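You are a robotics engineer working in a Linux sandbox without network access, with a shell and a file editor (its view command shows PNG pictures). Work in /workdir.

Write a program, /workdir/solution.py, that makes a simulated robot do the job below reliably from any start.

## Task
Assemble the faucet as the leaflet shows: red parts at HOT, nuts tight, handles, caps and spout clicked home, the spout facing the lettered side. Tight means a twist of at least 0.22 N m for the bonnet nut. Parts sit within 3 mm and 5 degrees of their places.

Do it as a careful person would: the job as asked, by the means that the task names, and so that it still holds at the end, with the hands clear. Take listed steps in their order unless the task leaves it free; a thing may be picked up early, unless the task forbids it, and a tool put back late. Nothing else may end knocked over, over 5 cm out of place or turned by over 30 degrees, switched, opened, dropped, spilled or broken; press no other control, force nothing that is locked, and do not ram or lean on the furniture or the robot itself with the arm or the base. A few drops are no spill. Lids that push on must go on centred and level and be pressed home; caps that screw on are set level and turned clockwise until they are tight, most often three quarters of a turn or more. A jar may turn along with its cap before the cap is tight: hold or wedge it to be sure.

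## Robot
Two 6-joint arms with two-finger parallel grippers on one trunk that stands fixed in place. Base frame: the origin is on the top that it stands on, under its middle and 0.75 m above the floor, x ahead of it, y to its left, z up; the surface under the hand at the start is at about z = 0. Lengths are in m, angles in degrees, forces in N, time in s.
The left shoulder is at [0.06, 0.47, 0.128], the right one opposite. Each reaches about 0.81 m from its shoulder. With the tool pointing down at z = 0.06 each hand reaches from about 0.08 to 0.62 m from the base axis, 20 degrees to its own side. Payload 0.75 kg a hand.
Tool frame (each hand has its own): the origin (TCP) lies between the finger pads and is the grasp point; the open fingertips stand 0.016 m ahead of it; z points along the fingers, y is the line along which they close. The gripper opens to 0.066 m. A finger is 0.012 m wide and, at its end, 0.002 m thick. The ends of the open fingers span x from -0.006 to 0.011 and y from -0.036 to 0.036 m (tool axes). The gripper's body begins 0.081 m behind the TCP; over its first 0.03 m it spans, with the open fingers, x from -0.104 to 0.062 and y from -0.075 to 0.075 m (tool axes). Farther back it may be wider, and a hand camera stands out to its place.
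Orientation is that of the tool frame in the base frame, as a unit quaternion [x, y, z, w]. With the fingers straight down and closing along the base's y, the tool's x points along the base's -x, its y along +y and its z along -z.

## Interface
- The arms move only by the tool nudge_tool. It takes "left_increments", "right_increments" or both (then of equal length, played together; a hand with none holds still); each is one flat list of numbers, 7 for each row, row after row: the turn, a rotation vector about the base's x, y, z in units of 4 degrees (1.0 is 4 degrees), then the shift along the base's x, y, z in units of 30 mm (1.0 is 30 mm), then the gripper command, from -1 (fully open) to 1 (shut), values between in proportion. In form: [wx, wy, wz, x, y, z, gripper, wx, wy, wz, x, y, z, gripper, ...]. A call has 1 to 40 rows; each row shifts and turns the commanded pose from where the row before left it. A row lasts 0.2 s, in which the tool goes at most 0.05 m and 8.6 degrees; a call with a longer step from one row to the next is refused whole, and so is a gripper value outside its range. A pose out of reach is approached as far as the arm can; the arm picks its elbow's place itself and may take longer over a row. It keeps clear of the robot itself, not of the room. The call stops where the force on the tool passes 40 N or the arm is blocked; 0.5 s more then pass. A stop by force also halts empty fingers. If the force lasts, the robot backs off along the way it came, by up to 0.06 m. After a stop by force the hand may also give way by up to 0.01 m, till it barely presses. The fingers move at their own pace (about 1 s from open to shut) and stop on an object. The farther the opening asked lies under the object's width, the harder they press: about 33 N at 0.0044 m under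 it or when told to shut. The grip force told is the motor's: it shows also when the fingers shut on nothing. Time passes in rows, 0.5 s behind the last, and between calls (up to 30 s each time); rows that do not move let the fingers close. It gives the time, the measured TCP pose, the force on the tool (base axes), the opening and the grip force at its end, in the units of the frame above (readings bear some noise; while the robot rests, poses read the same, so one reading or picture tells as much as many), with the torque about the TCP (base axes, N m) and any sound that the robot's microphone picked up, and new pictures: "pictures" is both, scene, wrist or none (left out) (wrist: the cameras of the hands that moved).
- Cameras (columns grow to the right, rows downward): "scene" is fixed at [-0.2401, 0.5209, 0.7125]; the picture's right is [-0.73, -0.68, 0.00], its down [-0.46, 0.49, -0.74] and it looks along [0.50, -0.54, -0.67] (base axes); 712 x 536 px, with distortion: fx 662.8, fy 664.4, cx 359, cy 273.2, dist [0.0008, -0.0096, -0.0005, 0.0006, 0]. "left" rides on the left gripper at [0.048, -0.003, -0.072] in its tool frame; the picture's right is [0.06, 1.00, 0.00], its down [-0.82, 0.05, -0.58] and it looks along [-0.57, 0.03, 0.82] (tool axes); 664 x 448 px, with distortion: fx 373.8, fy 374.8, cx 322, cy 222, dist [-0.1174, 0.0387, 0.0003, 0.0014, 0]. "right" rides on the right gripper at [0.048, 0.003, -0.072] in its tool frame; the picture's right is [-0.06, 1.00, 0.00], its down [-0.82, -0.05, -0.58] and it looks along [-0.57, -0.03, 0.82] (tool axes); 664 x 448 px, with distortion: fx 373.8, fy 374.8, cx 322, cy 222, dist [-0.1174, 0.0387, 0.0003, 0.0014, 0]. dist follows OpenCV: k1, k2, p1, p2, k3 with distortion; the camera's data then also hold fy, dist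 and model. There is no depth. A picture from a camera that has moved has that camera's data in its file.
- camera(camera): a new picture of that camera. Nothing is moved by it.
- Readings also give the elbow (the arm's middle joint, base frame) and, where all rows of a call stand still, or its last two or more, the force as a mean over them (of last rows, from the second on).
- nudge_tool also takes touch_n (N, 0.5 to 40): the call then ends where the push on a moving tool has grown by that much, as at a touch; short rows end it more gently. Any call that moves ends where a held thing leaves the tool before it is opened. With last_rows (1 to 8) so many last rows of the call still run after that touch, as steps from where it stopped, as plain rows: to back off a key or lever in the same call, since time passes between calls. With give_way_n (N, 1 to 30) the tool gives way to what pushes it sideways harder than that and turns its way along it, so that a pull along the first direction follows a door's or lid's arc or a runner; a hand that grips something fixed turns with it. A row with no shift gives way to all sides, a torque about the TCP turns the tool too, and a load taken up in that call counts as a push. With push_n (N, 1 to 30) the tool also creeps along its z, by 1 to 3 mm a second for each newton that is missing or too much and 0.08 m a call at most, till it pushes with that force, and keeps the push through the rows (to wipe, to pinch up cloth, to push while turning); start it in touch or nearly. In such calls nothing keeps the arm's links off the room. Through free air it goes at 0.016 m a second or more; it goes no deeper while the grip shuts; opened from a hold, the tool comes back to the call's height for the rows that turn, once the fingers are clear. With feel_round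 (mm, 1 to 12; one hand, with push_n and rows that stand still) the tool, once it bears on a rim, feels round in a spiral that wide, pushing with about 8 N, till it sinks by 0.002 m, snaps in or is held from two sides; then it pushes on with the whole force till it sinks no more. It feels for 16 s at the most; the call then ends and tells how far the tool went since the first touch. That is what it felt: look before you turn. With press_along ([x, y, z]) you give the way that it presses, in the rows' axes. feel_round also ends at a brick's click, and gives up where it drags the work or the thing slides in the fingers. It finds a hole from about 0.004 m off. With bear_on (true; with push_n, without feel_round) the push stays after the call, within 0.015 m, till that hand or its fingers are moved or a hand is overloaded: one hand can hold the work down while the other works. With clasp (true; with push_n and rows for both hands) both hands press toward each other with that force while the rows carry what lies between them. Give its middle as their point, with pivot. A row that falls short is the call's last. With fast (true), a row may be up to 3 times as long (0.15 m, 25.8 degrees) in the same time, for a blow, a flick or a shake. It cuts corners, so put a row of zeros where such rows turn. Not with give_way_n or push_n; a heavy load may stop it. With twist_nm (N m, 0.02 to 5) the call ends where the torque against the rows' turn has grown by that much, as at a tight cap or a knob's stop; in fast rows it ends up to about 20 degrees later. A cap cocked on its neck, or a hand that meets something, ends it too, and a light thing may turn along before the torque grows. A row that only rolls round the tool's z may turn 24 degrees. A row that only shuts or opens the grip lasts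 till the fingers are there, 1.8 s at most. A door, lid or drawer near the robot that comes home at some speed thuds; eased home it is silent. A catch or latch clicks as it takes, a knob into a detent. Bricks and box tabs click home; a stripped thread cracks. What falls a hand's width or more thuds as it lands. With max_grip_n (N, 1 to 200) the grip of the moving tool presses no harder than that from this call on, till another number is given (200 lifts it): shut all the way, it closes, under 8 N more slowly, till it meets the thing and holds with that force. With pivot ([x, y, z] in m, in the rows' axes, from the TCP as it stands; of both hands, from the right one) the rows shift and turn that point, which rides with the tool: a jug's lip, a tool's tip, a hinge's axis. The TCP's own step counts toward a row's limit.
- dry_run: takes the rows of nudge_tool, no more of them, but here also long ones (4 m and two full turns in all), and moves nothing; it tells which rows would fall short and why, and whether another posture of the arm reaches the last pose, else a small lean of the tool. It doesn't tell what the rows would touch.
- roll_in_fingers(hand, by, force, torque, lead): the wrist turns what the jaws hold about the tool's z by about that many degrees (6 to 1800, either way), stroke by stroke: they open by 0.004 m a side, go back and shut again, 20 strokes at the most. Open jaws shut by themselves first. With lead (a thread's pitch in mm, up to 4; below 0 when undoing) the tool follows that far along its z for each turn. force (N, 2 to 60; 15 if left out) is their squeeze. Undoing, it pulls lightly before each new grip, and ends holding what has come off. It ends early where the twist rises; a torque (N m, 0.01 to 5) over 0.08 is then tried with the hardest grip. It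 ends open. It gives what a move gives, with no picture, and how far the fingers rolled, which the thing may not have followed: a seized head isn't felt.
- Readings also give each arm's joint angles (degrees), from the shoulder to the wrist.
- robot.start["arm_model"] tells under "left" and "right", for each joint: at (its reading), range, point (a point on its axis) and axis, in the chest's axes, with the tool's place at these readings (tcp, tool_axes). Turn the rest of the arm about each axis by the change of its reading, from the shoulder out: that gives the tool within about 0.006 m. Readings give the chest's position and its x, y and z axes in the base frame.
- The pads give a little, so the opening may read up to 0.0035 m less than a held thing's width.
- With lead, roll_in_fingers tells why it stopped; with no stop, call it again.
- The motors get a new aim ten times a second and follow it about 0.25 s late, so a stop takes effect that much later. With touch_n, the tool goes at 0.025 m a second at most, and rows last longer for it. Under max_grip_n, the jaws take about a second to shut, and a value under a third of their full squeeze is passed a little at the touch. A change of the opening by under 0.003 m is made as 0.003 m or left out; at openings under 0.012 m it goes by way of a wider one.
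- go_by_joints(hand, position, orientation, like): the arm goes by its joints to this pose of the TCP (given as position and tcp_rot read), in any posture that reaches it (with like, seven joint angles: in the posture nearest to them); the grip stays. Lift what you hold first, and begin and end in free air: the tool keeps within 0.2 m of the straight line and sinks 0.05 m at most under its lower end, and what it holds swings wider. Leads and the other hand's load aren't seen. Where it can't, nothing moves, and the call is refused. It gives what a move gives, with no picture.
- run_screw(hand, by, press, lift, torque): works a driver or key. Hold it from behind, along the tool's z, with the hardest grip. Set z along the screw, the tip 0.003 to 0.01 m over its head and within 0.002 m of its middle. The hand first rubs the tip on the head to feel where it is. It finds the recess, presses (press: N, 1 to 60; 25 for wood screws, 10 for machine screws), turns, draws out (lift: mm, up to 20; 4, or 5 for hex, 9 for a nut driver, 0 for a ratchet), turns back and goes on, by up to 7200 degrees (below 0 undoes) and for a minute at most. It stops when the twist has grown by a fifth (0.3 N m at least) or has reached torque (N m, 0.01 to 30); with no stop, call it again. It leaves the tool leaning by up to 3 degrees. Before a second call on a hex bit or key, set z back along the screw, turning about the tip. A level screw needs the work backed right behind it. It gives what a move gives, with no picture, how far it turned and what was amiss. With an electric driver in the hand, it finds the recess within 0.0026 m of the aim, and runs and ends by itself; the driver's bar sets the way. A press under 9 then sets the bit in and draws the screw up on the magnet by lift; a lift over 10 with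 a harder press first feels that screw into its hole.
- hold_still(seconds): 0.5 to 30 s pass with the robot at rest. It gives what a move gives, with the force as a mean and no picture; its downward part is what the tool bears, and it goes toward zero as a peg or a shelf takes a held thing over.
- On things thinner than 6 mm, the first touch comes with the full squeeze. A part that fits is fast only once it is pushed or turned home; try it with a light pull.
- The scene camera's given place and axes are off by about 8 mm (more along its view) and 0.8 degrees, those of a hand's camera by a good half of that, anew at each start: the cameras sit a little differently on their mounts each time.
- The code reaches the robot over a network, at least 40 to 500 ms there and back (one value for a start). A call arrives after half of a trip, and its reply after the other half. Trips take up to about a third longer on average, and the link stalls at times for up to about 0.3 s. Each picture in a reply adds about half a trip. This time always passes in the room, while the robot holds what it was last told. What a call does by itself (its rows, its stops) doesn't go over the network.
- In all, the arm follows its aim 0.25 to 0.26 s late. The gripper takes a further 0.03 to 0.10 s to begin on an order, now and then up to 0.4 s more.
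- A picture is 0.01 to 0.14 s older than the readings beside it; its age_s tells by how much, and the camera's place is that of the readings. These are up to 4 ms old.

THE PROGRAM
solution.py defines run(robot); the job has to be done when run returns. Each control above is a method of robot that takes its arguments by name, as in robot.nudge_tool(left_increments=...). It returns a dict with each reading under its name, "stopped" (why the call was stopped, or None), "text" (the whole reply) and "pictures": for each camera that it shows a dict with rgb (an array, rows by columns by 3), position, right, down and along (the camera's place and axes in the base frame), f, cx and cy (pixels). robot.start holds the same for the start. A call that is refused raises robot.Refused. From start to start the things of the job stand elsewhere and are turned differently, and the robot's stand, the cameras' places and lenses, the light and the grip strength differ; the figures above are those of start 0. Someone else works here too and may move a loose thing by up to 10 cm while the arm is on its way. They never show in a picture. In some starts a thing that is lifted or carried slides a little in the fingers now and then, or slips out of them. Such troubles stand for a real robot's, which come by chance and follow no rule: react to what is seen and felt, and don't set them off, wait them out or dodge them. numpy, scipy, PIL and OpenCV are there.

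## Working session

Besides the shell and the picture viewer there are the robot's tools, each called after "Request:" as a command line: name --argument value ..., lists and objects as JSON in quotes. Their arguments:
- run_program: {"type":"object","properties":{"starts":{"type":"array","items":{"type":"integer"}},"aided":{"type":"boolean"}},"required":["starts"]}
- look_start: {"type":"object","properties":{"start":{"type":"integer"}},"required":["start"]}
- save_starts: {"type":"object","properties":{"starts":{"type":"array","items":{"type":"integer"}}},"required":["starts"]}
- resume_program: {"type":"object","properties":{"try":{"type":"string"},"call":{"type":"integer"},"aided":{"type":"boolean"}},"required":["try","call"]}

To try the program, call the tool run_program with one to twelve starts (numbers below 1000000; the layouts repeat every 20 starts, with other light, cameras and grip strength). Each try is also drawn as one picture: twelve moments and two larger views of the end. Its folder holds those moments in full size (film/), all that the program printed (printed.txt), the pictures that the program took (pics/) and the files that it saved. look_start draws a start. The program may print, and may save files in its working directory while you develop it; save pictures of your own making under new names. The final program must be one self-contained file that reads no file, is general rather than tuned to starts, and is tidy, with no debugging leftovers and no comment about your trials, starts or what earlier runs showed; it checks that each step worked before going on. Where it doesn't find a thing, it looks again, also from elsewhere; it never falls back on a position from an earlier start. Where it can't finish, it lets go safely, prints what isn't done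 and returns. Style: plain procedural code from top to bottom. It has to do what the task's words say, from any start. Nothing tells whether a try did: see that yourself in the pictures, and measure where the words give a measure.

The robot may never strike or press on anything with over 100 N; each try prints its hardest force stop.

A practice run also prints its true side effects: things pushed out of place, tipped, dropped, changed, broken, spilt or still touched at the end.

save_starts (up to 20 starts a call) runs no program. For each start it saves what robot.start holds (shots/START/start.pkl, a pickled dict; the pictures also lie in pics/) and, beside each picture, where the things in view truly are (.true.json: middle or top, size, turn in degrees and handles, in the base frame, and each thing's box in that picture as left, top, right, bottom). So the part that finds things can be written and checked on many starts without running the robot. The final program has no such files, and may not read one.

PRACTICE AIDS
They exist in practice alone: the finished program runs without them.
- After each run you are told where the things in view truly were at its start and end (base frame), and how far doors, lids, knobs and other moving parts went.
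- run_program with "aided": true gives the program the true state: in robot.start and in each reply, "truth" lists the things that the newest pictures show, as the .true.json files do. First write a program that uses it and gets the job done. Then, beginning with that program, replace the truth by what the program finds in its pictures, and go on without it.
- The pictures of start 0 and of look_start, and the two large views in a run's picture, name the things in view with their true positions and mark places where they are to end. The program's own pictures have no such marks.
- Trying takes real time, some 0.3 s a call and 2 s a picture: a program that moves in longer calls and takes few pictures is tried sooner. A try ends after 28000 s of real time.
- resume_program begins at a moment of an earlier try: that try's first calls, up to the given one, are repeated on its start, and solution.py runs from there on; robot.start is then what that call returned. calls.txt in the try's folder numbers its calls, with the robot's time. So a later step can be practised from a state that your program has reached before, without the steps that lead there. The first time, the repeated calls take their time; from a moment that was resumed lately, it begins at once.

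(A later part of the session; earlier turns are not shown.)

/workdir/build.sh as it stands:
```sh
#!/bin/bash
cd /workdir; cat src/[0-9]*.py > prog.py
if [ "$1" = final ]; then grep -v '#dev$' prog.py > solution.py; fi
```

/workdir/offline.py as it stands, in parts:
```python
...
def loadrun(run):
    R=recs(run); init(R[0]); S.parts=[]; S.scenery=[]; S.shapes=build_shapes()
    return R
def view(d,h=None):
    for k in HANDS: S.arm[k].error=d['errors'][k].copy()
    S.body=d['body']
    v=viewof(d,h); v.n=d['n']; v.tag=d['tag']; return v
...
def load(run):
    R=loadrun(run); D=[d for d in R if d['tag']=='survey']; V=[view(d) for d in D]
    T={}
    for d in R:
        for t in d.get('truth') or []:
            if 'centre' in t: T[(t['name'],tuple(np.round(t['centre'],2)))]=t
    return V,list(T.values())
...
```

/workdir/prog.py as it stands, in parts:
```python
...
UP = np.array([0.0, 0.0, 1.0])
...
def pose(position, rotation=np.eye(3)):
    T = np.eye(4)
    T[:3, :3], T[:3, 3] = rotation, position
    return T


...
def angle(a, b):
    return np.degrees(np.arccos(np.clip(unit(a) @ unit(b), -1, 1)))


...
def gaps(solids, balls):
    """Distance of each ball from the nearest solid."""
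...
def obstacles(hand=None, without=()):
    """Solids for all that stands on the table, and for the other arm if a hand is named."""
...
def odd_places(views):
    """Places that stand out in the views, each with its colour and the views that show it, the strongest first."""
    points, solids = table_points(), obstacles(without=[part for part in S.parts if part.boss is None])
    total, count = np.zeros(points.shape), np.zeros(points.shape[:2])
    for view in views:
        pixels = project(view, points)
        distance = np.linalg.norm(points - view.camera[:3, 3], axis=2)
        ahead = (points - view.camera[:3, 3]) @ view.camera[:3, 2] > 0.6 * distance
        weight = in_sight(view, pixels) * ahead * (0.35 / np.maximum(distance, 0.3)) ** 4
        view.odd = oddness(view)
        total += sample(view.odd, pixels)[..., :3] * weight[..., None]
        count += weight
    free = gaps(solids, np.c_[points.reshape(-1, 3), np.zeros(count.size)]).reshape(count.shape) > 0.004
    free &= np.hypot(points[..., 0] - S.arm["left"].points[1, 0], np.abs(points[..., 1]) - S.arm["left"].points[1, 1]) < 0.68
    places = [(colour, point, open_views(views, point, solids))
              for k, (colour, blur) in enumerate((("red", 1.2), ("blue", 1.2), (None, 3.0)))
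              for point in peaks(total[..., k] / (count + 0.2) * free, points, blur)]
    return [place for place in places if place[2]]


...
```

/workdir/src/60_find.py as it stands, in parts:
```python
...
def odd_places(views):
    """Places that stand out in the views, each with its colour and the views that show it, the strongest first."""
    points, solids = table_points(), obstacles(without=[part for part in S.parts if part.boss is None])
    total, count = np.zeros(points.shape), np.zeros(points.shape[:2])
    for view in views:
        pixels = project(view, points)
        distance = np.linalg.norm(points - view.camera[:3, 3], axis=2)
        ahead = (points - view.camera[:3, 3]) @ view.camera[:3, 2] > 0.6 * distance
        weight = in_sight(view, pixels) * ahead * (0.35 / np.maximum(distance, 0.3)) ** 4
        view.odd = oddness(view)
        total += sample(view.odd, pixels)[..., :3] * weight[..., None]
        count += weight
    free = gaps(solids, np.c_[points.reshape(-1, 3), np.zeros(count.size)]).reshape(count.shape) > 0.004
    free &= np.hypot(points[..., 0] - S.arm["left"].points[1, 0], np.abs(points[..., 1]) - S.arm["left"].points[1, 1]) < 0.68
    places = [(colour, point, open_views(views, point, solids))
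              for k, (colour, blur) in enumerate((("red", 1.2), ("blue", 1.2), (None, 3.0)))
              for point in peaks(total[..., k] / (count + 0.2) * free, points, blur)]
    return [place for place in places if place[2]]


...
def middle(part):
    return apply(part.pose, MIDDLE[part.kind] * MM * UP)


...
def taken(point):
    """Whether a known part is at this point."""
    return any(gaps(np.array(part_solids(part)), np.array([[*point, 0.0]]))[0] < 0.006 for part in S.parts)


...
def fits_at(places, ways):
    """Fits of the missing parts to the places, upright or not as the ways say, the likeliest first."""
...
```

View /workdir/tmp/a.png

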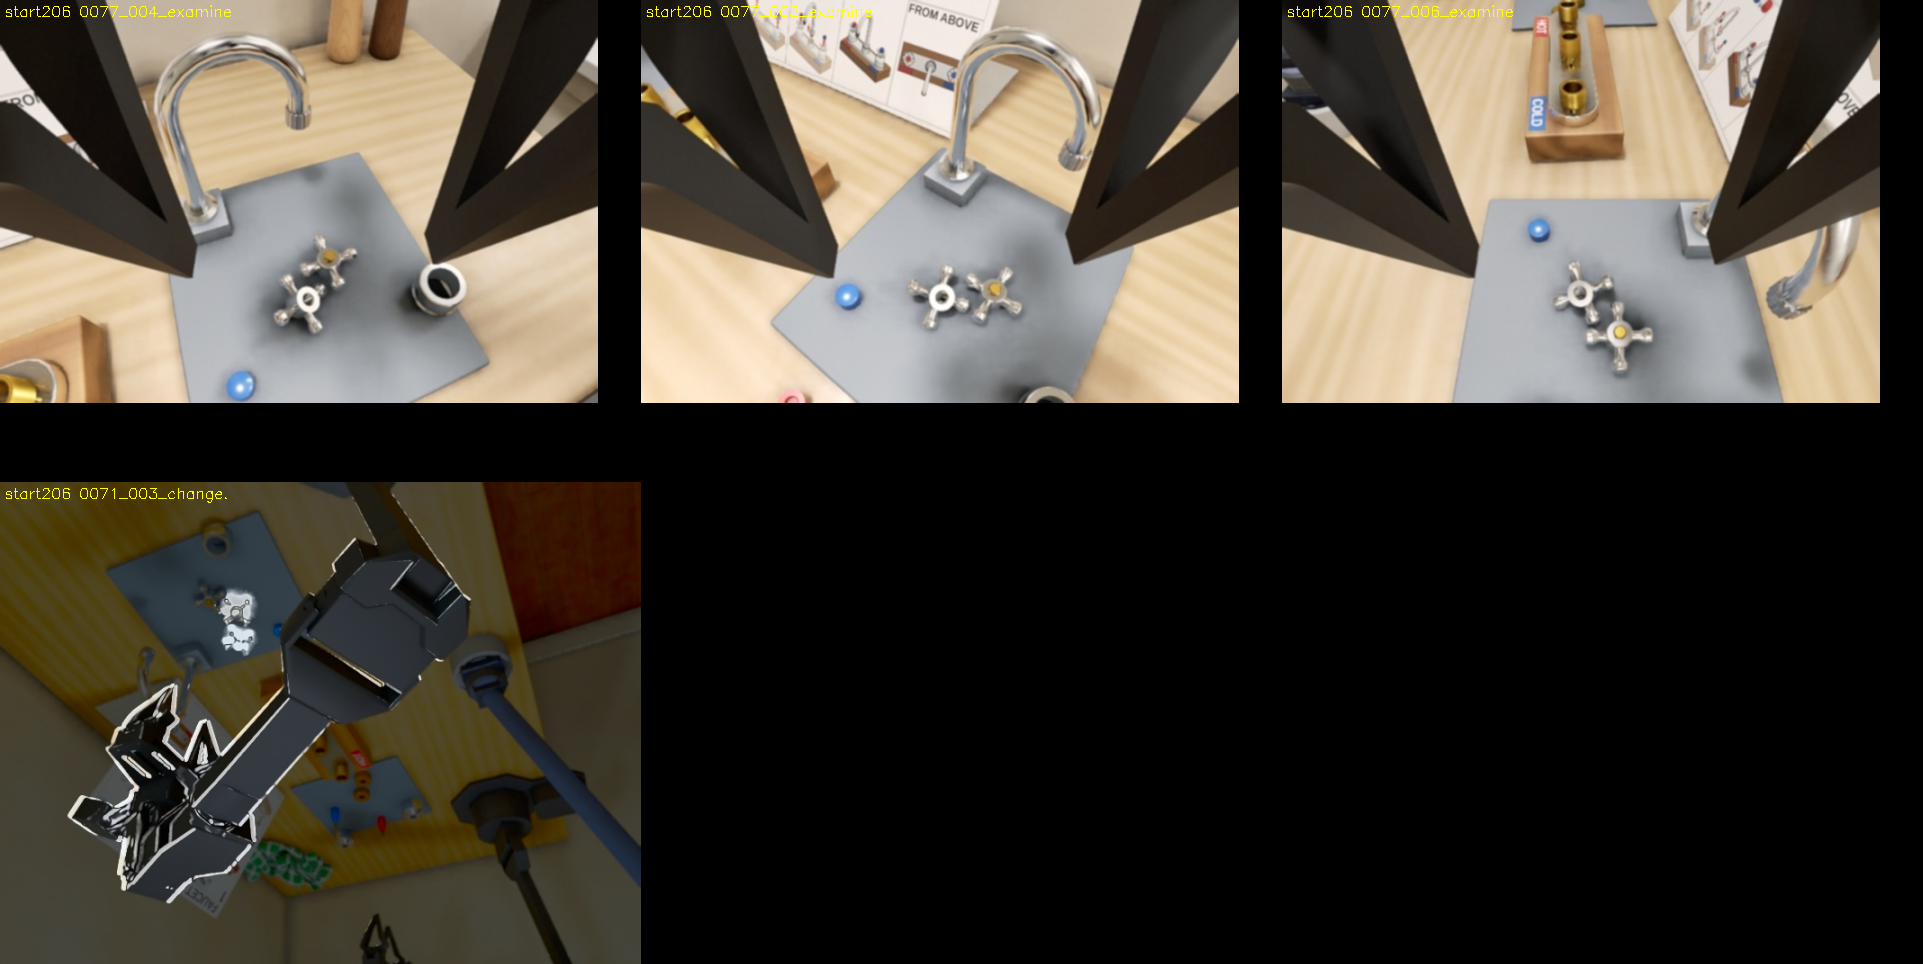

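```bash
cd /workdir && python3 - <<'EOF'
import re
p='src/60_find.py'; s=open(p).read()
old='''    free = gaps(solids, np.c_[points.reshape(-1, 3), np.zeros(count.size)]).reshape(count.shape) > 0.004
'''
new='''    free = gaps(obstacles(), np.c_[points.reshape(-1, 3), np.zeros(count.size)]).reshape(count.shape) > 0.004
'''
assert old in s
open('tmp/60_alt.py','w').write(s.replace(old,new))
EOF
cat > tmp/t.py <<'EOF'
import sys; sys.path.insert(0,'/workdir')
from offline import *
P.say=print
run='042_start206'
R=loadrun(run); c=pickle.load(open(f'runs/{run}/ck_tr69.pkl','rb'))
def state(): vars(S).update(pickle.load(open(f'runs/{run}/ck_tr69.pkl','rb'))['state'])
src=open('tmp/60_alt.py').read(); 
for alt in (0,1):
    if alt: exec(src,vars(P))
    for ns in ((73,75,77),(79,81,83),(86,88,90,92,94,96,99,101,103,105,107,109)):
        state(); V=[view(d) for d in R if d['n'] in ns]; t=time.time()
        places=P.odd_places(V)
        if len(ns)==3: places=[p for p in places if np.linalg.norm(p[1]-[.328,-.28,.018])<0.13]
        print(alt,ns[0],[(p[0],(p[1][:2]*1e3).round().tolist(),P.taken(p[1])) for p in places if p[0] is None])
        fits=P.fits_at(places,(True,False))
        print('   ',[(round(float(f.score),2),round(float(f.share),2),(middle(f)*1e3).round().tolist(),round(angle(f.pose[:3,2],UP))) for f in fits[:5]],round(time.time()-t))
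EOF
timeout 560 python3 - < tmp/t.py
```

```text
0 73 [(None, [288.0, -392.0], True), (None, [332.0, -288.0], True), (None, [284.0, -212.0], True), (None, [332.0, -164.0], False)]
    [(0.05, 0.08, [327.0, -148.0, 23.0], 95)] 2
0 79 [(None, [344.0, -300.0], True), (None, [292.0, -400.0], True), (None, [284.0, -212.0], True), (None, [412.0, -224.0], False)]
    [(0.36, 0.29, [421.0, -221.0, 32.0], 92)] 3
0 86 [(None, [308.0, 232.0], True), (None, [332.0, 288.0], True), (None, [244.0, 388.0], True), (None, [624.0, 416.0], False), (None, [560.0, 536.0], False), (None, [284.0, 152.0], False), (None, [332.0, -288.0], True), (None, [320.0, 0.0], False), (None, [580.0, 484.0], False), (None, [632.0, 460.0], False), (None, [284.0, -88.0], False), (None, [288.0, -392.0], True), (None, [492.0, -264.0], False), (None, [492.0, -228.0], False), (None, [328.0, 64.0], False), (None, [444.0, 436.0], True), (None, [324.0, -100.0], False), (None, [328.0, 412.0], True), (None, [472.0, -188.0], False), (None, [416.0, 328.0], True), (None, [200.0, -228.0], True), (None, [480.0, -352.0], False), (None, [284.0, -212.0], True), (None, [480.0, 228.0], False), (None, [656.0, 252.0], False), (None, [656.0, -200.0], False), (None, [236.0, -180.0], False), (None, [592.0, -200.0], False), (None, [232.0, -400.0], False), (None, [232.0, 212.0], False)]
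    [(0.56, 0.49, [323.0, 12.0, 84.0], 88), (0.41, 0.41, [561.0, 524.0, 19.0], 19), (0.41, 0.27, [247.0, -405.0, 29.0], 100), (0.45, 0.38, [324.0, -86.0, 82.0], 90), (0.42, 0.38, [323.0, 44.0, 72.0], 165)] 50
1 73 [(None, [324.0, -276.0], False), (None, [284.0, -364.0], False), (None, [332.0, -164.0], False)]
    [(0.94, 0.6, [326.0, -279.0, 19.0], 157), (0.41, 0.33, [288.0, -378.0, 29.0], 87), (0.05, 0.08, [327.0, -148.0, 23.0], 95)] 5
1 79 [(None, [324.0, -272.0], False), (None, [284.0, -360.0], False), (None, [328.0, -404.0], False), (None, [412.0, -224.0], False)]
    [(0.9, 0.64, [325.0, -277.0, 19.0], 151), (0.37, 0.29, [293.0, -373.0, 31.0], 92), (0.36, 0.29, [421.0, -221.0, 32.0], 92), (0.22, 0.27, [313.0, -391.0, 18.0], 25)] 7
1 86 [(None, [624.0, 416.0], False), (None, [560.0, 536.0], False), (None, [284.0, 152.0], False), (None, [320.0, 0.0], False), (None, [580.0, 484.0], False), (None, [632.0, 460.0], False), (None, [284.0, -88.0], False), (None, [492.0, -264.0], False), (None, [492.0, -228.0], False), (None, [328.0, 64.0], False), (None, [324.0, -100.0], False), (None, [320.0, -276.0], False), (None, [472.0, -188.0], False), (None, [216.0, 424.0], False), (None, [200.0, -228.0], True), (None, [480.0, -352.0], False), (None, [480.0, 228.0], False), (None, [656.0, 252.0], False), (None, [656.0, -200.0], False), (None, [236.0, -180.0], False), (None, [592.0, -200.0], False), (None, [216.0, 352.0], False), (None, [232.0, 212.0], False), (None, [232.0, -400.0], False), (None, [464.0, -404.0], False), (None, [336.0, 436.0], False), (None, [20.0, 352.0], False), (None, [364.0, -416.0], False), (None, [580.0, -548.0], False), (None, [492.0, -52.0], False)]
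    [(1.04, 0.68, [325.0, -278.0, 19.0], 152), (0.56, 0.49, [323.0, 12.0, 84.0], 88), (0.41, 0.41, [561.0, 524.0, 19.0], 19), (0.41, 0.27, [247.0, -405.0, 29.0], 100), (0.45, 0.38, [324.0, -86.0, 82.0], 90)] 67
```

```bash
cd /workdir && cp tmp/60_alt.py src/60_find.py && python3 - <<'EOF'
import re
p='src/60_find.py'; s=open(p).read()
s=s.replace('"""Places that stand out in the views, each with its colour','"""Unexplained places that stand out in the views, each with its colour')
open(p,'w').write(s)
import glob
for f in sorted(glob.glob('src/*.py')):
    s=open(f).read(); t=re.sub(r'\n{4,}','\n\n\n',s).rstrip('\n')+'\n\n\n'
    if f.endswith('90_main.py'): t=t.rstrip('\n')+'\n'
    if t!=s: print('tidied',f); open(f,'w').write(t)
EOF
./build.sh; cat solution_dev.py; cp solution_dev.py solution.py; python3 -c "import prog"; awk 'length>140 && !/#dev$/ {print FILENAME": "FNR": "length}' prog.py
```

```text
tidied src/70_grasp.py
import sys; sys.path.insert(0,'/workdir')
from devrun import *
def run(robot):
    guarded(P.run,Logged(robot))
prog.py: 1082: 142
prog.py: 1369: 145
prog.py: 1602: 141
prog.py: 1610: 145
prog.py: 1865: 156
```

Request:
run_program --starts '[212,213,214,215,216,217,218,219,226,227,221,231]' --aided true

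```text
start 212: the program ran to its end; ended at 1778 s after 832 calls; force stops 0; side effects: none; picture: runs/043_start212/film.png
truly, at the start (base frame, m): faucet body middle [0.31, -0.07, 0.04], turned -90.0 degrees; hot valve middle [0.435, 0.237, 0.035], turned 136.0 degrees; bell cover middle [0.415, 0.11, 0.026], turned -123.0 degrees; cold valve middle [0.239, 0.276, 0.035], turned -119.0 degrees; bell cover middle [0.4, 0.325, 0.026], turned -12.0 degrees; spout sleeve middle [0.247, -0.414, 0.02], turned -89.0 degrees; bonnet nut middle [0.33, 0.112, 0.016], turned 27.0 degrees; cross handle middle [0.33, -0.288, 0.021], turned -89.0 degrees; hot index cap middle [0.261, -0.36, 0.015], turned -133.0 degrees; bonnet nut middle [0.333, 0.275, 0.016], turned 115.0 degrees; cross handle middle [0.337, -0.405, 0.021], turned 12.0 degrees; cold index cap middle [0.241, -0.243, 0.015], turned -26.0 degrees; gooseneck spout middle [0.42, -0.332, 0.104], turned 1.0 degrees; faucet valve board middle [0.345, 0.22, 0.004], turned -90.0 degrees; faucet leaflet middle [0.603, 0.004, 0.133], turned -92.0 degrees; faucet trim board middle [0.331, -0.358, 0.015], turned -89.0 degrees
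truly, at the end (base frame, m): faucet body middle [0.308, -0.071, 0.04], turned -90.0 degrees; bell cover middle [0.309, 0.03, 0.074], turned -138.0 degrees; bell cover middle [0.308, -0.173, 0.074], turned 39.0 degrees; spout sleeve middle [0.308, -0.072, 0.068], turned -63.0 degrees; cross handle middle [0.308, -0.173, 0.109], turned -179.0 degrees; hot index cap middle [0.309, 0.03, 0.125], turned -166.0 degrees; cross handle middle [0.309, 0.03, 0.109], turned 1.0 degrees; cold index cap middle [0.308, -0.173, 0.125], turned -41.0 degrees; gooseneck spout middle [0.262, -0.07, 0.155], turned -91.0 degrees; faucet trim board middle [0.33, -0.358, 0.015], turned -89.0 degrees; faucet valve board middle [0.345, 0.22, 0.004], turned -90.0 degrees; checked towel middle [0.641, 0.404, 0.019], its own corners [[0.602, 0.506, 0.001], [0.548, 0.411, 0.001], [0.719, 0.351, 0.01], [0.722, 0.385, 0.001]], 22% lying open

start 213: the program ran to its end; ended at 3519 s after 1402 calls; force stops 0; side effects: none; picture: runs/043_start213/film.png
truly, at the start (base frame, m): faucet body middle [0.31, -0.07, 0.04], turned -90.0 degrees; hot valve middle [0.28, 0.273, 0.035], turned 178.0 degrees; bell cover middle [0.224, 0.258, 0.026], turned 78.0 degrees; cold valve middle [0.417, 0.319, 0.035], turned 87.0 degrees; bell cover middle [0.324, 0.327, 0.026], turned -116.0 degrees; spout sleeve middle [0.213, -0.325, 0.017], turned -180.0 degrees; bonnet nut middle [0.312, 0.149, 0.016], turned 12.0 degrees; cross handle middle [0.374, -0.347, 0.021], turned -105.0 degrees; hot index cap middle [0.261, -0.418, 0.015], turned 85.0 degrees; bonnet nut middle [0.385, 0.233, 0.016], turned 98.0 degrees; cross handle middle [0.367, -0.469, 0.021], turned -180.0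 degrees; cold index cap middle [0.296, -0.268, 0.015], turned -85.0 degrees; gooseneck spout middle [0.444, -0.333, 0.104], turned -1.0 degrees; faucet valve board middle [0.347, 0.243, 0.004], turned -92.0 degrees; faucet leaflet middle [0.608, 0.027, 0.133], turned -92.0 degrees; faucet trim board middle [0.354, -0.356, 0.015], turned -91.0 degrees
truly, at the end (base frame, m): faucet body middle [0.313, -0.076, 0.04], turned -89.0 degrees; bell cover middle [0.315, -0.177, 0.074], turned -54.0 degrees; bell cover middle [0.311, 0.026, 0.074], turned -83.0 degrees; spout sleeve middle [0.313, -0.076, 0.068], turned 84.0 degrees; cross handle middle [0.315, -0.177, 0.109], turned 1.0 degrees; cross handle middle [0.311, 0.026, 0.109], turned -179.0 degrees; cold index cap middle [0.315, -0.177, 0.125], turned 61.0 degrees; gooseneck spout middle [0.266, -0.077, 0.155], turned -89.0 degrees; faucet trim board middle [0.352, -0.357, 0.015], turned -91.0 degrees; faucet valve board middle [0.347, 0.243, 0.004], turned -92.0 degrees; checked towel middle [0.641, 0.404, 0.019], its own corners [[0.602, 0.506, 0.001], [0.549, 0.411, 0.001], [0.719, 0.351, 0.01], [0.722, 0.385, 0.001]], 22% lying open

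start 214: the program ran to its end; ended at 1487 s after 796 calls; force stops 0; side effects: none; picture: runs/043_start214/film.png
truly, at the start (base frame, m): faucet body middle [0.31, -0.07, 0.04], turned -90.0 degrees; hot valve middle [0.243, 0.106, 0.035], turned 34.0 degrees; bell cover middle [0.466, 0.263, 0.026], turned 61.0 degrees; cold valve middle [0.296, 0.085, 0.029], turned -37.0 degrees; bell cover middle [0.229, 0.248, 0.026], turned 177.0 degrees; spout sleeve middle [0.368, -0.487, 0.02], turned 57.0 degrees; bonnet nut middle [0.312, 0.169, 0.016], turned -58.0 degrees; cross handle middle [0.367, -0.299, 0.021], turned 3.0 degrees; hot index cap middle [0.231, -0.36, 0.015], turned -15.0 degrees; bonnet nut middle [0.343, 0.302, 0.016], turned -48.0 degrees; cross handle middle [0.377, -0.411, 0.021], turned 2.0 degrees; cold index cap middle [0.281, -0.313, 0.015], turned -137.0 degrees; gooseneck spout middle [0.446, -0.344, 0.104], turned 0.0 degrees; faucet valve board middle [0.34, 0.224, 0.004], turned -88.0 degrees; faucet leaflet middle [0.619, -0.059, 0.133], turned -92.0 degrees; faucet trim board middle [0.356, -0.368, 0.015], turned -90.0 degrees
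truly, at the end (base frame, m): faucet body middle [0.309, -0.073, 0.04], turned -91.0 degrees; bell cover middle [0.312, 0.028, 0.074], turned 19.0 degrees; bell cover middle [0.306, -0.175, 0.074], turned -122.0 degrees; spout sleeve middle [0.309, -0.074, 0.068], turned 175.0 degrees; cross handle middle [0.312, 0.028, 0.109], turned -4.0 degrees; hot index cap middle [0.312, 0.028, 0.125], turned -83.0 degrees; cross handle middle [0.307, -0.175, 0.109], turned 180.0 degrees; cold index cap middle [0.307, -0.175, 0.125], turned -81.0 degrees; gooseneck spout middle [0.263, -0.072, 0.155], turned -91.0 degrees; faucet trim board middle [0.355, -0.369, 0.015], turned -90.0 degrees; faucet valve board middle [0.34, 0.224, 0.004], turned -88.0 degrees; checked towel middle [0.641, 0.404, 0.019], its own corners [[0.602, 0.506, 0.001], [0.549, 0.411, 0.001], [0.719, 0.351, 0.01], [0.722, 0.385, 0.001]], 22% lying open

start 215: the program ran to its end; ended at 1707 s after 941 calls; force stops 0; side effects: none; picture: runs/043_start215/film.png
truly, at the start (base frame, m): faucet body middle [0.26, -0.12, 0.04], turned -90.0 degrees; hot valve middle [0.396, 0.111, 0.035], turned -101.0 degrees; bell cover middle [0.238, 0.271, 0.026], turned -172.0 degrees; cold valve middle [0.261, 0.033, 0.029], turned -126.0 degrees; bell cover middle [0.436, 0.223, 0.023], turned -56.0 degrees; spout sleeve middle [0.252, -0.523, 0.02], turned -81.0 degrees; bonnet nut middle [0.346, 0.103, 0.016], turned -18.0 degrees; cross handle middle [0.306, -0.331, 0.021], turned 65.0 degrees; bonnet nut middle [0.346, 0.188, 0.016], turned 150.0 degrees; cross handle middle [0.278, -0.426, 0.021], turned -140.0 degrees; cold index cap middle [0.212, -0.311, 0.015], turned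 3.0 degrees; gooseneck spout middle [0.392, -0.406, 0.104], turned -3.0 degrees; faucet valve board middle [0.295, 0.17, 0.004], turned -90.0 degrees; faucet leaflet middle [0.582, -0.169, 0.133], turned -90.0 degrees; faucet trim board middle [0.301, -0.425, 0.015], turned -93.0 degrees; checked towel middle [0.591, 0.354, 0.019], its own corners [[0.552, 0.456, 0.001], [0.499, 0.361, 0.001], [0.669, 0.301, 0.01], [0.672, 0.335, 0.001]], 22% lying open
truly, at the end (base frame, m): faucet body middle [0.259, -0.126, 0.04], turned -89.0 degrees; bell cover middle [0.258, -0.025, 0.074], turned 117.0 degrees; bell cover middle [0.261, -0.227, 0.074], turned -116.0 degrees; spout sleeve middle [0.259, -0.126, 0.068], turned 25.0 degrees; cross handle middle [0.26, -0.227, 0.109], turned 90.0 degrees; hot index cap middle [0.258, -0.024, 0.125], turned 95.0 degrees; cross handle middle [0.258, -0.024, 0.109], turned -91.0 degrees; gooseneck spout middle [0.213, -0.125, 0.155], turned -91.0 degrees; faucet trim board middle [0.301, -0.425, 0.015], turned -93.0 degrees; faucet valve board middle [0.295, 0.17, 0.004], turned -90.0 degrees; faucet leaflet middle [0.582, -0.169, 0.133], turned -90.0 degrees; checked towel middle [0.591, 0.354, 0.019], its own corners [[0.552, 0.456, 0.001], [0.499, 0.361, 0.001], [0.669, 0.301, 0.01], [0.672, 0.335, 0.001]], 22% lying open

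start 216: the program ran to its end; ended at 1890 s after 976 calls; force stops 0; side effects: none; picture: runs/043_start216/film.png
truly, at the start (base frame, m): faucet body middle [0.282, -0.108, 0.04], turned -93.0 degrees; hot valve middle [0.319, 0.134, 0.035], turned 106.0 degrees; bell cover middle [0.421, 0.046, 0.022], turned -81.0 degrees; cold valve middle [0.272, 0.203, 0.035], turned 97.0 degrees; bell cover middle [0.342, 0.259, 0.026], turned -132.0 degrees; spout sleeve middle [0.149, -0.322, 0.017], turned -178.0 degrees; bonnet nut middle [0.315, 0.078, 0.016], turned -128.0 degrees; cross handle middle [0.278, -0.346, 0.021], turned -133.0 degrees; hot index cap middle [0.214, -0.383, 0.015], turned 164.0 degrees; bonnet nut middle [0.248, 0.255, 0.016], turned 84.0 degrees; cross handle middle [0.25, -0.506, 0.021], turned 112.0 degrees; cold index cap middle [0.203, -0.324, 0.015], turned -136.0 degrees; gooseneck spout middle [0.387, -0.387, 0.104], turned 4.0 degrees; faucet leaflet middle [0.571, -0.083, 0.133], turned -89.0 degrees; faucet valve board middle [0.295, 0.17, 0.004], turned -90.0 degrees; faucet trim board middle [0.299, -0.418, 0.015], turned -86.0 degrees
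truly, at the end (base frame, m): faucet body middle [0.275, -0.122, 0.04], turned -96.0 degrees; hot valve middle [0.286, -0.021, 0.083], turned 64.0 degrees; bell cover middle [0.264, -0.224, 0.074], turned -37.0 degrees; cold valve middle [0.264, -0.223, 0.083], turned -73.0 degrees; bell cover middle [0.286, -0.022, 0.074], turned 147.0 degrees; spout sleeve middle [0.275, -0.122, 0.068], turned -102.0 degrees; cross handle middle [0.286, -0.021, 0.109], turned -97.0 degrees; hot index cap middle [0.286, -0.021, 0.125], turned 67.0 degrees; cross handle middle [0.264, -0.223, 0.109], turned 175.0 degrees; cold index cap middle [0.264, -0.223, 0.125], turned -81.0 degrees; gooseneck spout middle [0.229, -0.117, 0.155], turned -96.0 degrees; faucet trim board middle [0.298, -0.418, 0.015], turned -86.0 degrees; faucet valve board middle [0.295, 0.17, 0.004], turned -90.0 degrees; checked towel middle [0.591, 0.354, 0.019], its own corners [[0.552, 0.456, 0.001], [0.498, 0.361, 0.001], [0.669, 0.301, 0.01], [0.672, 0.335, 0.001]], 22% lying open; faucet leaflet middle [0.571, -0.083, 0.133], turned -89.0 degrees

start 217: the program ran to its end; ended at 2062 s after 931 calls; force stops 0; side effects: none; picture: runs/043_start217/film.png
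truly, at the start (base frame, m): faucet body middle [0.31, -0.07, 0.04], turned -90.0 degrees; hot valve middle [0.528, 0.167, 0.01], turned -95.0 degrees; bell cover middle [0.265, 0.139, 0.026], turned -28.0 degrees; cold valve middle [0.299, 0.258, 0.035], turned 146.0 degrees; bell cover middle [0.439, 0.301, 0.026], turned -131.0 degrees; spout sleeve middle [0.223, -0.48, 0.02], turned 90.0 degrees; bonnet nut middle [0.422, 0.205, 0.016], turned -135.0 degrees; cross handle middle [0.324, -0.296, 0.021], turned -91.0 degrees; hot index cap middle [0.217, -0.311, 0.015], turned -47.0 degrees; bonnet nut middle [0.345, 0.321, 0.016], turned -93.0 degrees; cross handle middle [0.343, -0.445, 0.021], turned -95.0 degrees; cold index cap middle [0.224, -0.267, 0.015], turned 126.0 degrees; gooseneck spout middle [0.412, -0.344, 0.104], turned -1.0 degrees; faucet valve board middle [0.349, 0.234, 0.004], turned -93.0 degrees; faucet leaflet middle [0.614, -0.119, 0.133], turned -87.0 degrees; faucet trim board middle [0.322, -0.366, 0.015], turned -91.0 degrees
truly, at the end (base frame, m): faucet body middle [0.307, -0.069, 0.04], turned -89.0 degrees; bell cover middle [0.309, -0.17, 0.074], turned -147.0 degrees; bell cover middle [0.305, 0.032, 0.074], turned 161.0 degrees; spout sleeve middle [0.307, -0.068, 0.068], turned 86.0 degrees; cross handle middle [0.306, 0.033, 0.109], turned -91.0 degrees; hot index cap middle [0.306, 0.033, 0.125], turned -96.0 degrees; cross handle middle [0.308, -0.17, 0.109], turned 90.0 degrees; cold index cap middle [0.308, -0.17, 0.125], turned -173.0 degrees; gooseneck spout middle [0.26, -0.07, 0.155], turned -88.0 degrees; faucet trim board middle [0.322, -0.366, 0.015], turned -91.0 degrees; faucet valve board middle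 [0.349, 0.234, 0.004], turned -93.0 degrees; faucet leaflet middle [0.614, -0.119, 0.133], turned -87.0 degrees; checked towel middle [0.641, 0.404, 0.019], its own corners [[0.602, 0.506, 0.001], [0.548, 0.411, 0.001], [0.719, 0.351, 0.01], [0.722, 0.385, 0.001]], 22% lying open

start 218: the program ran to its end; ended at 1711 s after 988 calls; force stops 0; side effects: none; picture: runs/043_start218/film.png
truly, at the start (base frame, m): faucet body middle [0.31, -0.07, 0.04], turned -90.0 degrees; hot valve middle [0.255, 0.283, 0.035], turned -171.0 degrees; bell cover middle [0.261, 0.178, 0.026], turned 162.0 degrees; cold valve middle [0.338, 0.225, 0.035], turned 84.0 degrees; bell cover middle [0.318, 0.294, 0.026], turned 3.0 degrees; spout sleeve middle [0.251, -0.443, 0.02], turned -54.0 degrees; bonnet nut middle [0.376, 0.148, 0.016], turned -31.0 degrees; cross handle middle [0.332, -0.314, 0.021], turned -89.0 degrees; hot index cap middle [0.256, -0.341, 0.015], turned -92.0 degrees; bonnet nut middle [0.387, 0.319, 0.016], turned -126.0 degrees; cross handle middle [0.328, -0.472, 0.021], turned 67.0 degrees; cold index cap middle [0.205, -0.285, 0.011], turned -27.0 degrees; gooseneck spout middle [0.431, -0.337, 0.104], turned -2.0 degrees; faucet valve board middle [0.357, 0.224, 0.004], turned -85.0 degrees; faucet leaflet middle [0.615, -0.07, 0.133], turned -90.0 degrees; faucet trim board middle [0.34, -0.359, 0.015], turned -92.0 degrees
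truly, at the end (base frame, m): faucet body middle [0.308, -0.07, 0.04], turned -90.0 degrees; bell cover middle [0.309, 0.031, 0.074], turned 116.0 degrees; bell cover middle [0.308, -0.171, 0.074], turned -152.0 degrees; spout sleeve middle [0.308, -0.07, 0.068], turned -23.0 degrees; cross handle middle [0.308, -0.172, 0.109], turned -88.0 degrees; hot index cap middle [0.309, 0.031, 0.125], turned 3.0 degrees; cross handle middle [0.309, 0.031, 0.109], turned 180.0 degrees; cold index cap middle [0.308, -0.172, 0.125], turned -65.0 degrees; gooseneck spout middle [0.262, -0.07, 0.155], turned -90.0 degrees; faucet trim board middle [0.34, -0.359, 0.015], turned -91.0 degrees; faucet valve board middle [0.357, 0.224, 0.004], turned -85.0 degrees; checked towel middle [0.641, 0.404, 0.019], its own corners [[0.602, 0.506, 0.001], [0.548, 0.411, 0.001], [0.719, 0.351, 0.01], [0.722, 0.385, 0.001]], 22% lying open; faucet leaflet middle [0.615, -0.07, 0.133], turned -90.0 degrees

start 219: the program ran to its end; ended at 1698 s after 919 calls; force stops 0; side effects: none; picture: runs/043_start219/film.png
truly, at the start (base frame, m): faucet body middle [0.31, 0.03, 0.04], turned -90.0 degrees; hot valve middle [0.444, 0.344, 0.035], turned 85.0 degrees; bell cover middle [0.4, 0.25, 0.026], turned -120.0 degrees; cold valve middle [0.227, 0.335, 0.035], turned 100.0 degrees; bell cover middle [0.487, 0.287, 0.023], turned 82.0 degrees; spout sleeve middle [0.407, -0.37, 0.02], turned 37.0 degrees; bonnet nut middle [0.315, 0.219, 0.016], turned 139.0 degrees; cross handle middle [0.346, -0.196, 0.021], turned -90.0 degrees; hot index cap middle [0.185, -0.264, 0.007], turned 100.0 degrees; bonnet nut middle [0.341, 0.41, 0.016], turned 164.0 degrees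; cross handle middle [0.346, -0.291, 0.021], turned -90.0 degrees; cold index cap middle [0.225, -0.159, 0.015], turned 139.0 degrees; gooseneck spout middle [0.436, -0.241, 0.104], turned 0.0 degrees; faucet valve board middle [0.345, 0.32, 0.004], turned -90.0 degrees; checked towel middle [0.641, 0.504, 0.019], its own corners [[0.602, 0.606, 0.001], [0.549, 0.511, 0.001], [0.719, 0.451, 0.01], [0.722, 0.485, 0.001]], 22% lying open; faucet trim board middle [0.346, -0.266, 0.015], turned -90.0 degrees
truly, at the end (base frame, m): faucet body middle [0.309, 0.03, 0.04], turned -90.0 degrees; bell cover middle [0.309, 0.133, 0.074], turned -179.0 degrees; bell cover middle [0.31, -0.071, 0.074], turned 17.0 degrees; spout sleeve middle [0.309, 0.03, 0.068], turned 50.0 degrees; cross handle middle [0.308, 0.132, 0.109], turned 1.0 degrees; hot index cap middle [0.308, 0.132, 0.125], turned -13.0 degrees; cross handle middle [0.31, -0.071, 0.109], turned -1.0 degrees; cold index cap middle [0.31, -0.071, 0.125], turned 131.0 degrees; gooseneck spout middle [0.263, 0.03, 0.155], turned -90.0 degrees; faucet valve board middle [0.345, 0.32, 0.004], turned -90.0 degrees; faucet trim board middle [0.345, -0.267, 0.015], turned -90.0 degrees

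start 226: the program ran to its end; ended at 1504 s after 887 calls; force stops 0; side effects: none; picture: runs/043_start226/film.png
truly, at the start (base frame, m): faucet body middle [0.321, 0.036, 0.04], turned -89.0 degrees; hot valve middle [0.329, 0.414, 0.035], turned 99.0 degrees; bell cover middle [0.439, 0.446, 0.026], turned -114.0 degrees; cold valve middle [0.416, 0.331, 0.035], turned -164.0 degrees; bell cover middle [0.245, 0.389, 0.026], turned -49.0 degrees; spout sleeve middle [0.289, -0.39, 0.02], turned 112.0 degrees; bonnet nut middle [0.309, 0.236, 0.016], turned 91.0 degrees; cross handle middle [0.356, -0.216, 0.021], turned -93.0 degrees; bonnet nut middle [0.333, 0.291, 0.016], turned 83.0 degrees; cross handle middle [0.352, -0.311, 0.021], turned -93.0 degrees; cold index cap middle [0.285, -0.205, 0.015], turned 131.0 degrees; gooseneck spout middle [0.444, -0.265, 0.104], turned -3.0 degrees; faucet valve board middle [0.344, 0.331, 0.004], turned -88.0 degrees; faucet trim board middle [0.353, -0.286, 0.015], turned -93.0 degrees; faucet leaflet middle [0.601, 0.031, 0.133], turned -90.0 degrees
truly, at the end (base frame, m): faucet body middle [0.321, 0.036, 0.04], turned -90.0 degrees; bell cover middle [0.32, 0.137, 0.074], turned 156.0 degrees; bell cover middle [0.32, -0.066, 0.074], turned -151.0 degrees; spout sleeve middle [0.32, 0.035, 0.068], turned -149.0 degrees; cross handle middle [0.32, 0.137, 0.109], turned 91.0 degrees; cross handle middle [0.321, -0.066, 0.109], turned 1.0 degrees; cold index cap middle [0.321, -0.066, 0.125], turned 170.0 degrees; gooseneck spout middle [0.274, 0.037, 0.155], turned -91.0 degrees; faucet valve board middle [0.344, 0.331, 0.004], turned -88.0 degrees; faucet trim board middle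 [0.353, -0.286, 0.015], turned -93.0 degrees; checked towel middle [0.641, 0.504, 0.019], its own corners [[0.602, 0.606, 0.001], [0.548, 0.511, 0.001], [0.719, 0.451, 0.01], [0.722, 0.485, 0.001]], 22% lying open

start 227: the program ran to its end; ended at 2278 s after 1521 calls; force stops 0; side effects: none; picture: runs/043_start227/film.png
truly, at the start (base frame, m): faucet body middle [0.31, 0.03, 0.04], turned -90.0 degrees; hot valve middle [0.254, 0.346, 0.035], turned 33.0 degrees; bell cover middle [0.432, 0.217, 0.026], turned -159.0 degrees; cold valve middle [0.406, 0.287, 0.035], turned -41.0 degrees; bell cover middle [0.339, 0.432, 0.026], turned -82.0 degrees; spout sleeve middle [0.205, -0.375, 0.018], turned 77.0 degrees; bonnet nut middle [0.352, 0.292, 0.016], turned 126.0 degrees; cross handle middle [0.33, -0.19, 0.021], turned 77.0 degrees; hot index cap middle [0.269, -0.232, 0.015], turned 101.0 degrees; bonnet nut middle [0.354, 0.359, 0.016], turned -113.0 degrees; cross handle middle [0.338, -0.292, 0.021], turned -90.0 degrees; cold index cap middle [0.209, -0.161, 0.015], turned 90.0 degrees; gooseneck spout middle [0.427, -0.242, 0.104], turned 0.0 degrees; faucet valve board middle [0.334, 0.341, 0.004], turned -104.0 degrees; faucet trim board middle [0.338, -0.267, 0.015], turned -90.0 degrees; faucet leaflet middle [0.616, 0.129, 0.133], turned -92.0 degrees
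truly, at the end (base frame, m): faucet body middle [0.313, 0.034, 0.04], turned -89.0 degrees; bell cover middle [0.315, -0.069, 0.074], turned 126.0 degrees; bell cover middle [0.311, 0.136, 0.074], turned -159.0 degrees; spout sleeve middle [0.313, 0.033, 0.068], turned -20.0 degrees; cross handle middle [0.311, 0.135, 0.109], turned -178.0 degrees; hot index cap middle [0.311, 0.135, 0.125], turned -119.0 degrees; cross handle middle [0.315, -0.068, 0.109], turned 1.0 degrees; cold index cap middle [0.315, -0.068, 0.125], turned 58.0 degrees; gooseneck spout middle [0.266, 0.031, 0.155], turned -87.0 degrees; faucet valve board middle [0.334, 0.341, 0.004], turned -104.0 degrees; faucet trim board middle [0.337, -0.272, 0.015], turned -91.0 degrees; faucet leaflet middle [0.616, 0.129, 0.133], turned -92.0 degrees; checked towel middle [0.641, 0.504, 0.019], its own corners [[0.602, 0.606, 0.001], [0.549, 0.511, 0.001], [0.719, 0.451, 0.01], [0.722, 0.485, 0.001]], 22% lying open; salt mill middle [0.69, -0.5, 0.09], turned -90.0 degrees

start 221: the program ran to its end; ended at 1989 s after 938 calls; force stops 0; side effects: none; picture: runs/043_start221/film.png
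truly, at the start (base frame, m): faucet body middle [0.31, -0.07, 0.04], turned -90.0 degrees; hot valve middle [0.453, 0.306, 0.035], turned 9.0 degrees; bell cover middle [0.47, 0.236, 0.026], turned -138.0 degrees; cold valve middle [0.422, 0.052, 0.01], turned 2.0 degrees; bell cover middle [0.269, 0.139, 0.026], turned -177.0 degrees; spout sleeve middle [0.223, -0.451, 0.02], turned -1.0 degrees; bonnet nut middle [0.365, 0.204, 0.016], turned -24.0 degrees; cross handle middle [0.361, -0.294, 0.021], turned -97.0 degrees; hot index cap middle [0.231, -0.378, 0.015], turned -86.0 degrees; bonnet nut middle [0.321, 0.289, 0.016], turned -7.0 degrees; cross handle middle [0.327, -0.44, 0.021], turned 83.0 degrees; cold index cap middle [0.277, -0.278, 0.015], turned -97.0 degrees; gooseneck spout middle [0.444, -0.351, 0.104], turned -7.0 degrees; faucet valve board middle [0.345, 0.223, 0.004], turned -90.0 degrees; faucet trim board middle [0.352, -0.363, 0.015], turned -97.0 degrees; faucet leaflet middle [0.621, -0.035, 0.133], turned -91.0 degrees
truly, at the end (base frame, m): faucet body middle [0.308, -0.066, 0.04], turned -89.0 degrees; bell cover middle [0.306, 0.036, 0.074], turned -179.0 degrees; bell cover middle [0.31, -0.167, 0.074], turned 80.0 degrees; spout sleeve middle [0.308, -0.066, 0.068], turned 145.0 degrees; cross handle middle [0.309, -0.167, 0.109], turned 180.0 degrees; hot index cap middle [0.306, 0.036, 0.125], turned 38.0 degrees; cross handle middle [0.306, 0.036, 0.109], turned 90.0 degrees; cold index cap middle [0.309, -0.167, 0.125], turned -62.0 degrees; gooseneck spout middle [0.261, -0.065, 0.155], turned -91.0 degrees; faucet trim board middle [0.35, -0.363, 0.015], turned -97.0 degrees; faucet valve board middle [0.345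, 0.223, 0.004], turned -90.0 degrees; checked towel middle [0.641, 0.404, 0.019], its own corners [[0.602, 0.506, 0.001], [0.549, 0.411, 0.001], [0.719, 0.351, 0.01], [0.722, 0.385, 0.001]], 22% lying open

start 231: the program ran to its end; ended at 1514 s after 880 calls; force stops 0; side effects: none; picture: runs/043_start231/film.png
truly, at the start (base frame, m): faucet body middle [0.31, -0.12, 0.04], turned -90.0 degrees; hot valve middle [0.338, 0.035, 0.028], turned -156.0 degrees; bell cover middle [0.408, 0.073, 0.026], turned 83.0 degrees; cold valve middle [0.238, 0.243, 0.035], turned 144.0 degrees; bell cover middle [0.239, 0.074, 0.026], turned -145.0 degrees; spout sleeve middle [0.205, -0.528, 0.017], turned 176.0 degrees; bonnet nut middle [0.313, 0.105, 0.016], turned -8.0 degrees; cross handle middle [0.366, -0.36, 0.021], turned 89.0 degrees; hot index cap middle [0.3, -0.416, 0.015], turned 179.0 degrees; bonnet nut middle [0.343, 0.243, 0.016], turned 153.0 degrees; cross handle middle [0.358, -0.483, 0.021], turned -77.0 degrees; gooseneck spout middle [0.435, -0.385, 0.104], turned 0.0 degrees; faucet valve board middle [0.338, 0.174, 0.004], turned -87.0 degrees; faucet leaflet middle [0.614, -0.049, 0.133], turned -91.0 degrees; faucet trim board middle [0.345, -0.41, 0.015], turned -90.0 degrees; checked towel middle [0.641, 0.354, 0.019], its own corners [[0.602, 0.456, 0.001], [0.549, 0.361, 0.001], [0.719, 0.301, 0.01], [0.722, 0.335, 0.001]], 22% lying open
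truly, at the end (base frame, m): faucet body middle [0.309, -0.12, 0.04], turned -90.0 degrees; bell cover middle [0.31, -0.222, 0.074], turned 118.0 degrees; bell cover middle [0.309, -0.019, 0.074], turned -136.0 degrees; spout sleeve middle [0.31, -0.12, 0.068], turned 141.0 degrees; cross handle middle [0.309, -0.222, 0.109], turned -1.0 degrees; bonnet nut middle [0.309, -0.222, 0.073], turned -93.0 degrees; cross handle middle [0.31, -0.019, 0.109], turned -1.0 degrees; cold index cap middle [0.309, -0.222, 0.125], turned 115.0 degrees; gooseneck spout middle [0.263, -0.121, 0.155], turned -89.0 degrees; faucet trim board middle [0.344, -0.41, 0.015], turned -90.0 degrees; faucet valve board middle [0.338, 0.174, 0.004], turned -87.0 degrees; checked towel middle [0.641, 0.354, 0.019], its own corners [[0.602, 0.456, 0.001], [0.549, 0.361, 0.001], [0.719, 0.301, 0.01], [0.722, 0.335, 0.001]], 22% lying open
```

```bash
cd /workdir; for d in runs/043_*; do echo "== $d"; grep -E "TROUBLE|RAKE|END|Error|STUCK|CREEP" $d/dev.txt | cut -c1-150 | head -40; cat $d/printed.txt | head -3; done
```

```text
== runs/043_start212
[832 t1778] END 0
== runs/043_start213
[189 t376] TROUBLE the nut slipped out of the fingers check_grip < send < play < travel < hover < seat
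[373 t938] TROUBLE the nut slipped out of the fingers check_grip < send < play < travel < put_down < fetch
[438 t1142] TROUBLE the fingers do not get round the nut close_on < take < fetch < mount < attempt
[500 t1391] TROUBLE the nut cannot be brought to hand fetch < mount < attempt
[533 t1551] TROUBLE the nut is not where it was refit < approach < fetch < mount < attempt
[615 t1828] TROUBLE the nut cannot be brought to hand fetch < mount < attempt
[684 t2074] TROUBLE the nut cannot be brought to hand fetch < mount < attempt
[775 t2383] TROUBLE the nut slipped out of the fingers check_grip < send < play < glide < take < fetch
[814 t2452] STUCK (0, 0) 5.7
[945 t2785] STUCK (0, 0) 23.3
[956 t2797] STUCK (-1.5, 0) 22.7
[963 t2804] STUCK (1.5, 0) 23.2
[974 t2815] STUCK (0, 1.5) 23.8
[986 t2828] STUCK (0, -1.5) 24.6
[1043 t2907] TROUBLE the bell slipped out of the fingers check_grip < send < play < travel < hover < seat
[1101 t3005] TROUBLE the bell slipped out of the fingers check_grip < send < play < glide < take < fetch
[1402 t3519] END 0
== runs/043_start214
[796 t1487] END 0
== runs/043_start215
[522 t1104] TROUBLE the bell slipped out of the fingers check_grip < send < stay < look < take < fetch
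[626 t1284] TROUBLE the bell is not where it was refit < approach < fetch < mount < attempt
[941 t1707] END 0
== runs/043_start216
[396 t922] STUCK (0, 0) 5.8
[494 t1218] TROUBLE the fingers do not get round the sleeve close_on < take < fetch < mount < attempt
[976 t1890] END 0
== runs/043_start217
[141 t330] TROUBLE no hand can take the blue valve as it lies next_move < fetch < mount < attempt
[931 t2062] END 0
== runs/043_start218
[213 t367] STUCK (0, 0) 8.9
[220 t374] STUCK (-1.5, 0) 9.0
[364 t714] STUCK (0, 0) 5.7
[519 t1051] CREEP MET (0, 0) [ 0.41 -2.09 30.07 -1.66 -0.98  0.2 ] F[ 0.4 -1.4 -1.6] M[-0.02 -0.06 -0.01] w47.3 g32.8
[532 t1063] STUCK (-1.5, 0) 6.1
[542 t1073] STUCK (1.5, 0) 6.1
[554 t1084] STUCK (0, 1.5) 10.3
[569 t1098] STUCK (0, -1.5) 5.9
[988 t1711] END 0
== runs/043_start219
[887 t1639] TROUBLE the fingers do not get round the spout close_on < swivel < mount < attempt
[919 t1698] END 0
== runs/043_start221
[117 t275] TROUBLE the blue valve slipped out of the fingers check_grip < send < play < travel < put_down < fetch
[463 t1203] TROUBLE the sleeve slipped out of the fingers check_grip < send < play < travel < hover < seat
[500 t1269] STUCK (0, 0) 24.6
[571 t1371] STUCK (0, 0) 4.9
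[691 t1580] STUCK (0, 0) 14.8
[938 t1988] END 0
== runs/043_start226
[802 t1391] STUCK (0, 0) 19.5
[887 t1504] END 0
== runs/043_start227
[405 t868] TROUBLE the sleeve slipped out of the fingers check_grip < send < stay < look < take < fetch
[445 t928] STUCK (0, 0) 23.1
[456 t937] STUCK (-1.5, 0) 22.9
[844 t1474] TROUBLE the right arm cannot place the spout as it holds it best_turn < hover < seat < mount < attempt
[858 t1488] CREEP MET (0, 0) [-1.83 -2.21 40.72  3.04 -1.46 -0.12] F[-1.1 -0.5 -2.6] M[ 0.07 -0.11 -0.08] w16.2 g33.0
[873 t1500] CREEP MET (-1.5, 0) [-2.01 -2.96 40.9   3.15 -2.99  0.76] F[ 1.6  1.8 -2.3] M[0.   0.03 0.08] w16.2 g33.3
[902 t1523] STUCK (1.5, 0) 24.4
[913 t1532] STUCK (0, 1.5) 24.2
[928 t1544] STUCK (0, -1.5) 24.2
[951 t1563] STUCK (0, 0) 22.3
[968 t1577] STUCK (3, 0) 22.0
[983 t1589] STUCK (-3, 0) 22.6
[992 t1596] STUCK (0, 0) 21.9
[1007 t1608] STUCK (1.5, 1.5) 22.0
[1019 t1618] STUCK (-1.5, -1.5) 22.7
[1042 t1637] STUCK (1.5, -1.5) 22.6
[1059 t1651] STUCK (-1.5, 1.5) 22.3
[1074 t1663] STUCK (0, 3) 22.5
[1086 t1672] STUCK (0, -3) 22.4
[1097 t1682] STUCK (0, 0) 22.5
[1100 t1684] TROUBLE the spout does not go onto its place seat < put_away < attempt
[1126 t1718] STUCK (0, 0) 22.5
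[1142 t1731] STUCK (-1.5, 0) 22.3
[1156 t1743] STUCK (1.5, 0) 21.7
[1172 t1756] STUCK (0, 1.5) 22.0
[1184 t1766] STUCK (0, -1.5) 21.9
[1211 t1795] STUCK (0, 0) 22.4
[1240 t1835] TROUBLE the spout is not where it was refit < approach < fetch < mount < attempt
[1330 t2028] STUCK (0, 0) 22.3
[1342 t2038] STUCK (-1.5, 0) 21.8
[1355 t2048] STUCK (1.5, 0) 22.7
[1373 t2062] STUCK (0, 1.5) 22.6
[1382 t2070] STUCK (0, -1.5) 22.2
[1390 t2084] TROUBLE the left arm cannot place the spout as it holds it best_turn < hover < seat < mount < attempt
[1414 t2111] STUCK (0, 0) 23.0
[1521 t2278] END 0
== runs/043_start231
[208 t357] TROUBLE the nut slipped out of the fingers check_grip < send < play < travel < hover < seat
[617 t1174] STUCK (0, 0) 11.8
[657 t1223] TROUBLE no hand gets over the handle come_over < press < mount < attempt
[880 t1514] END 0
```

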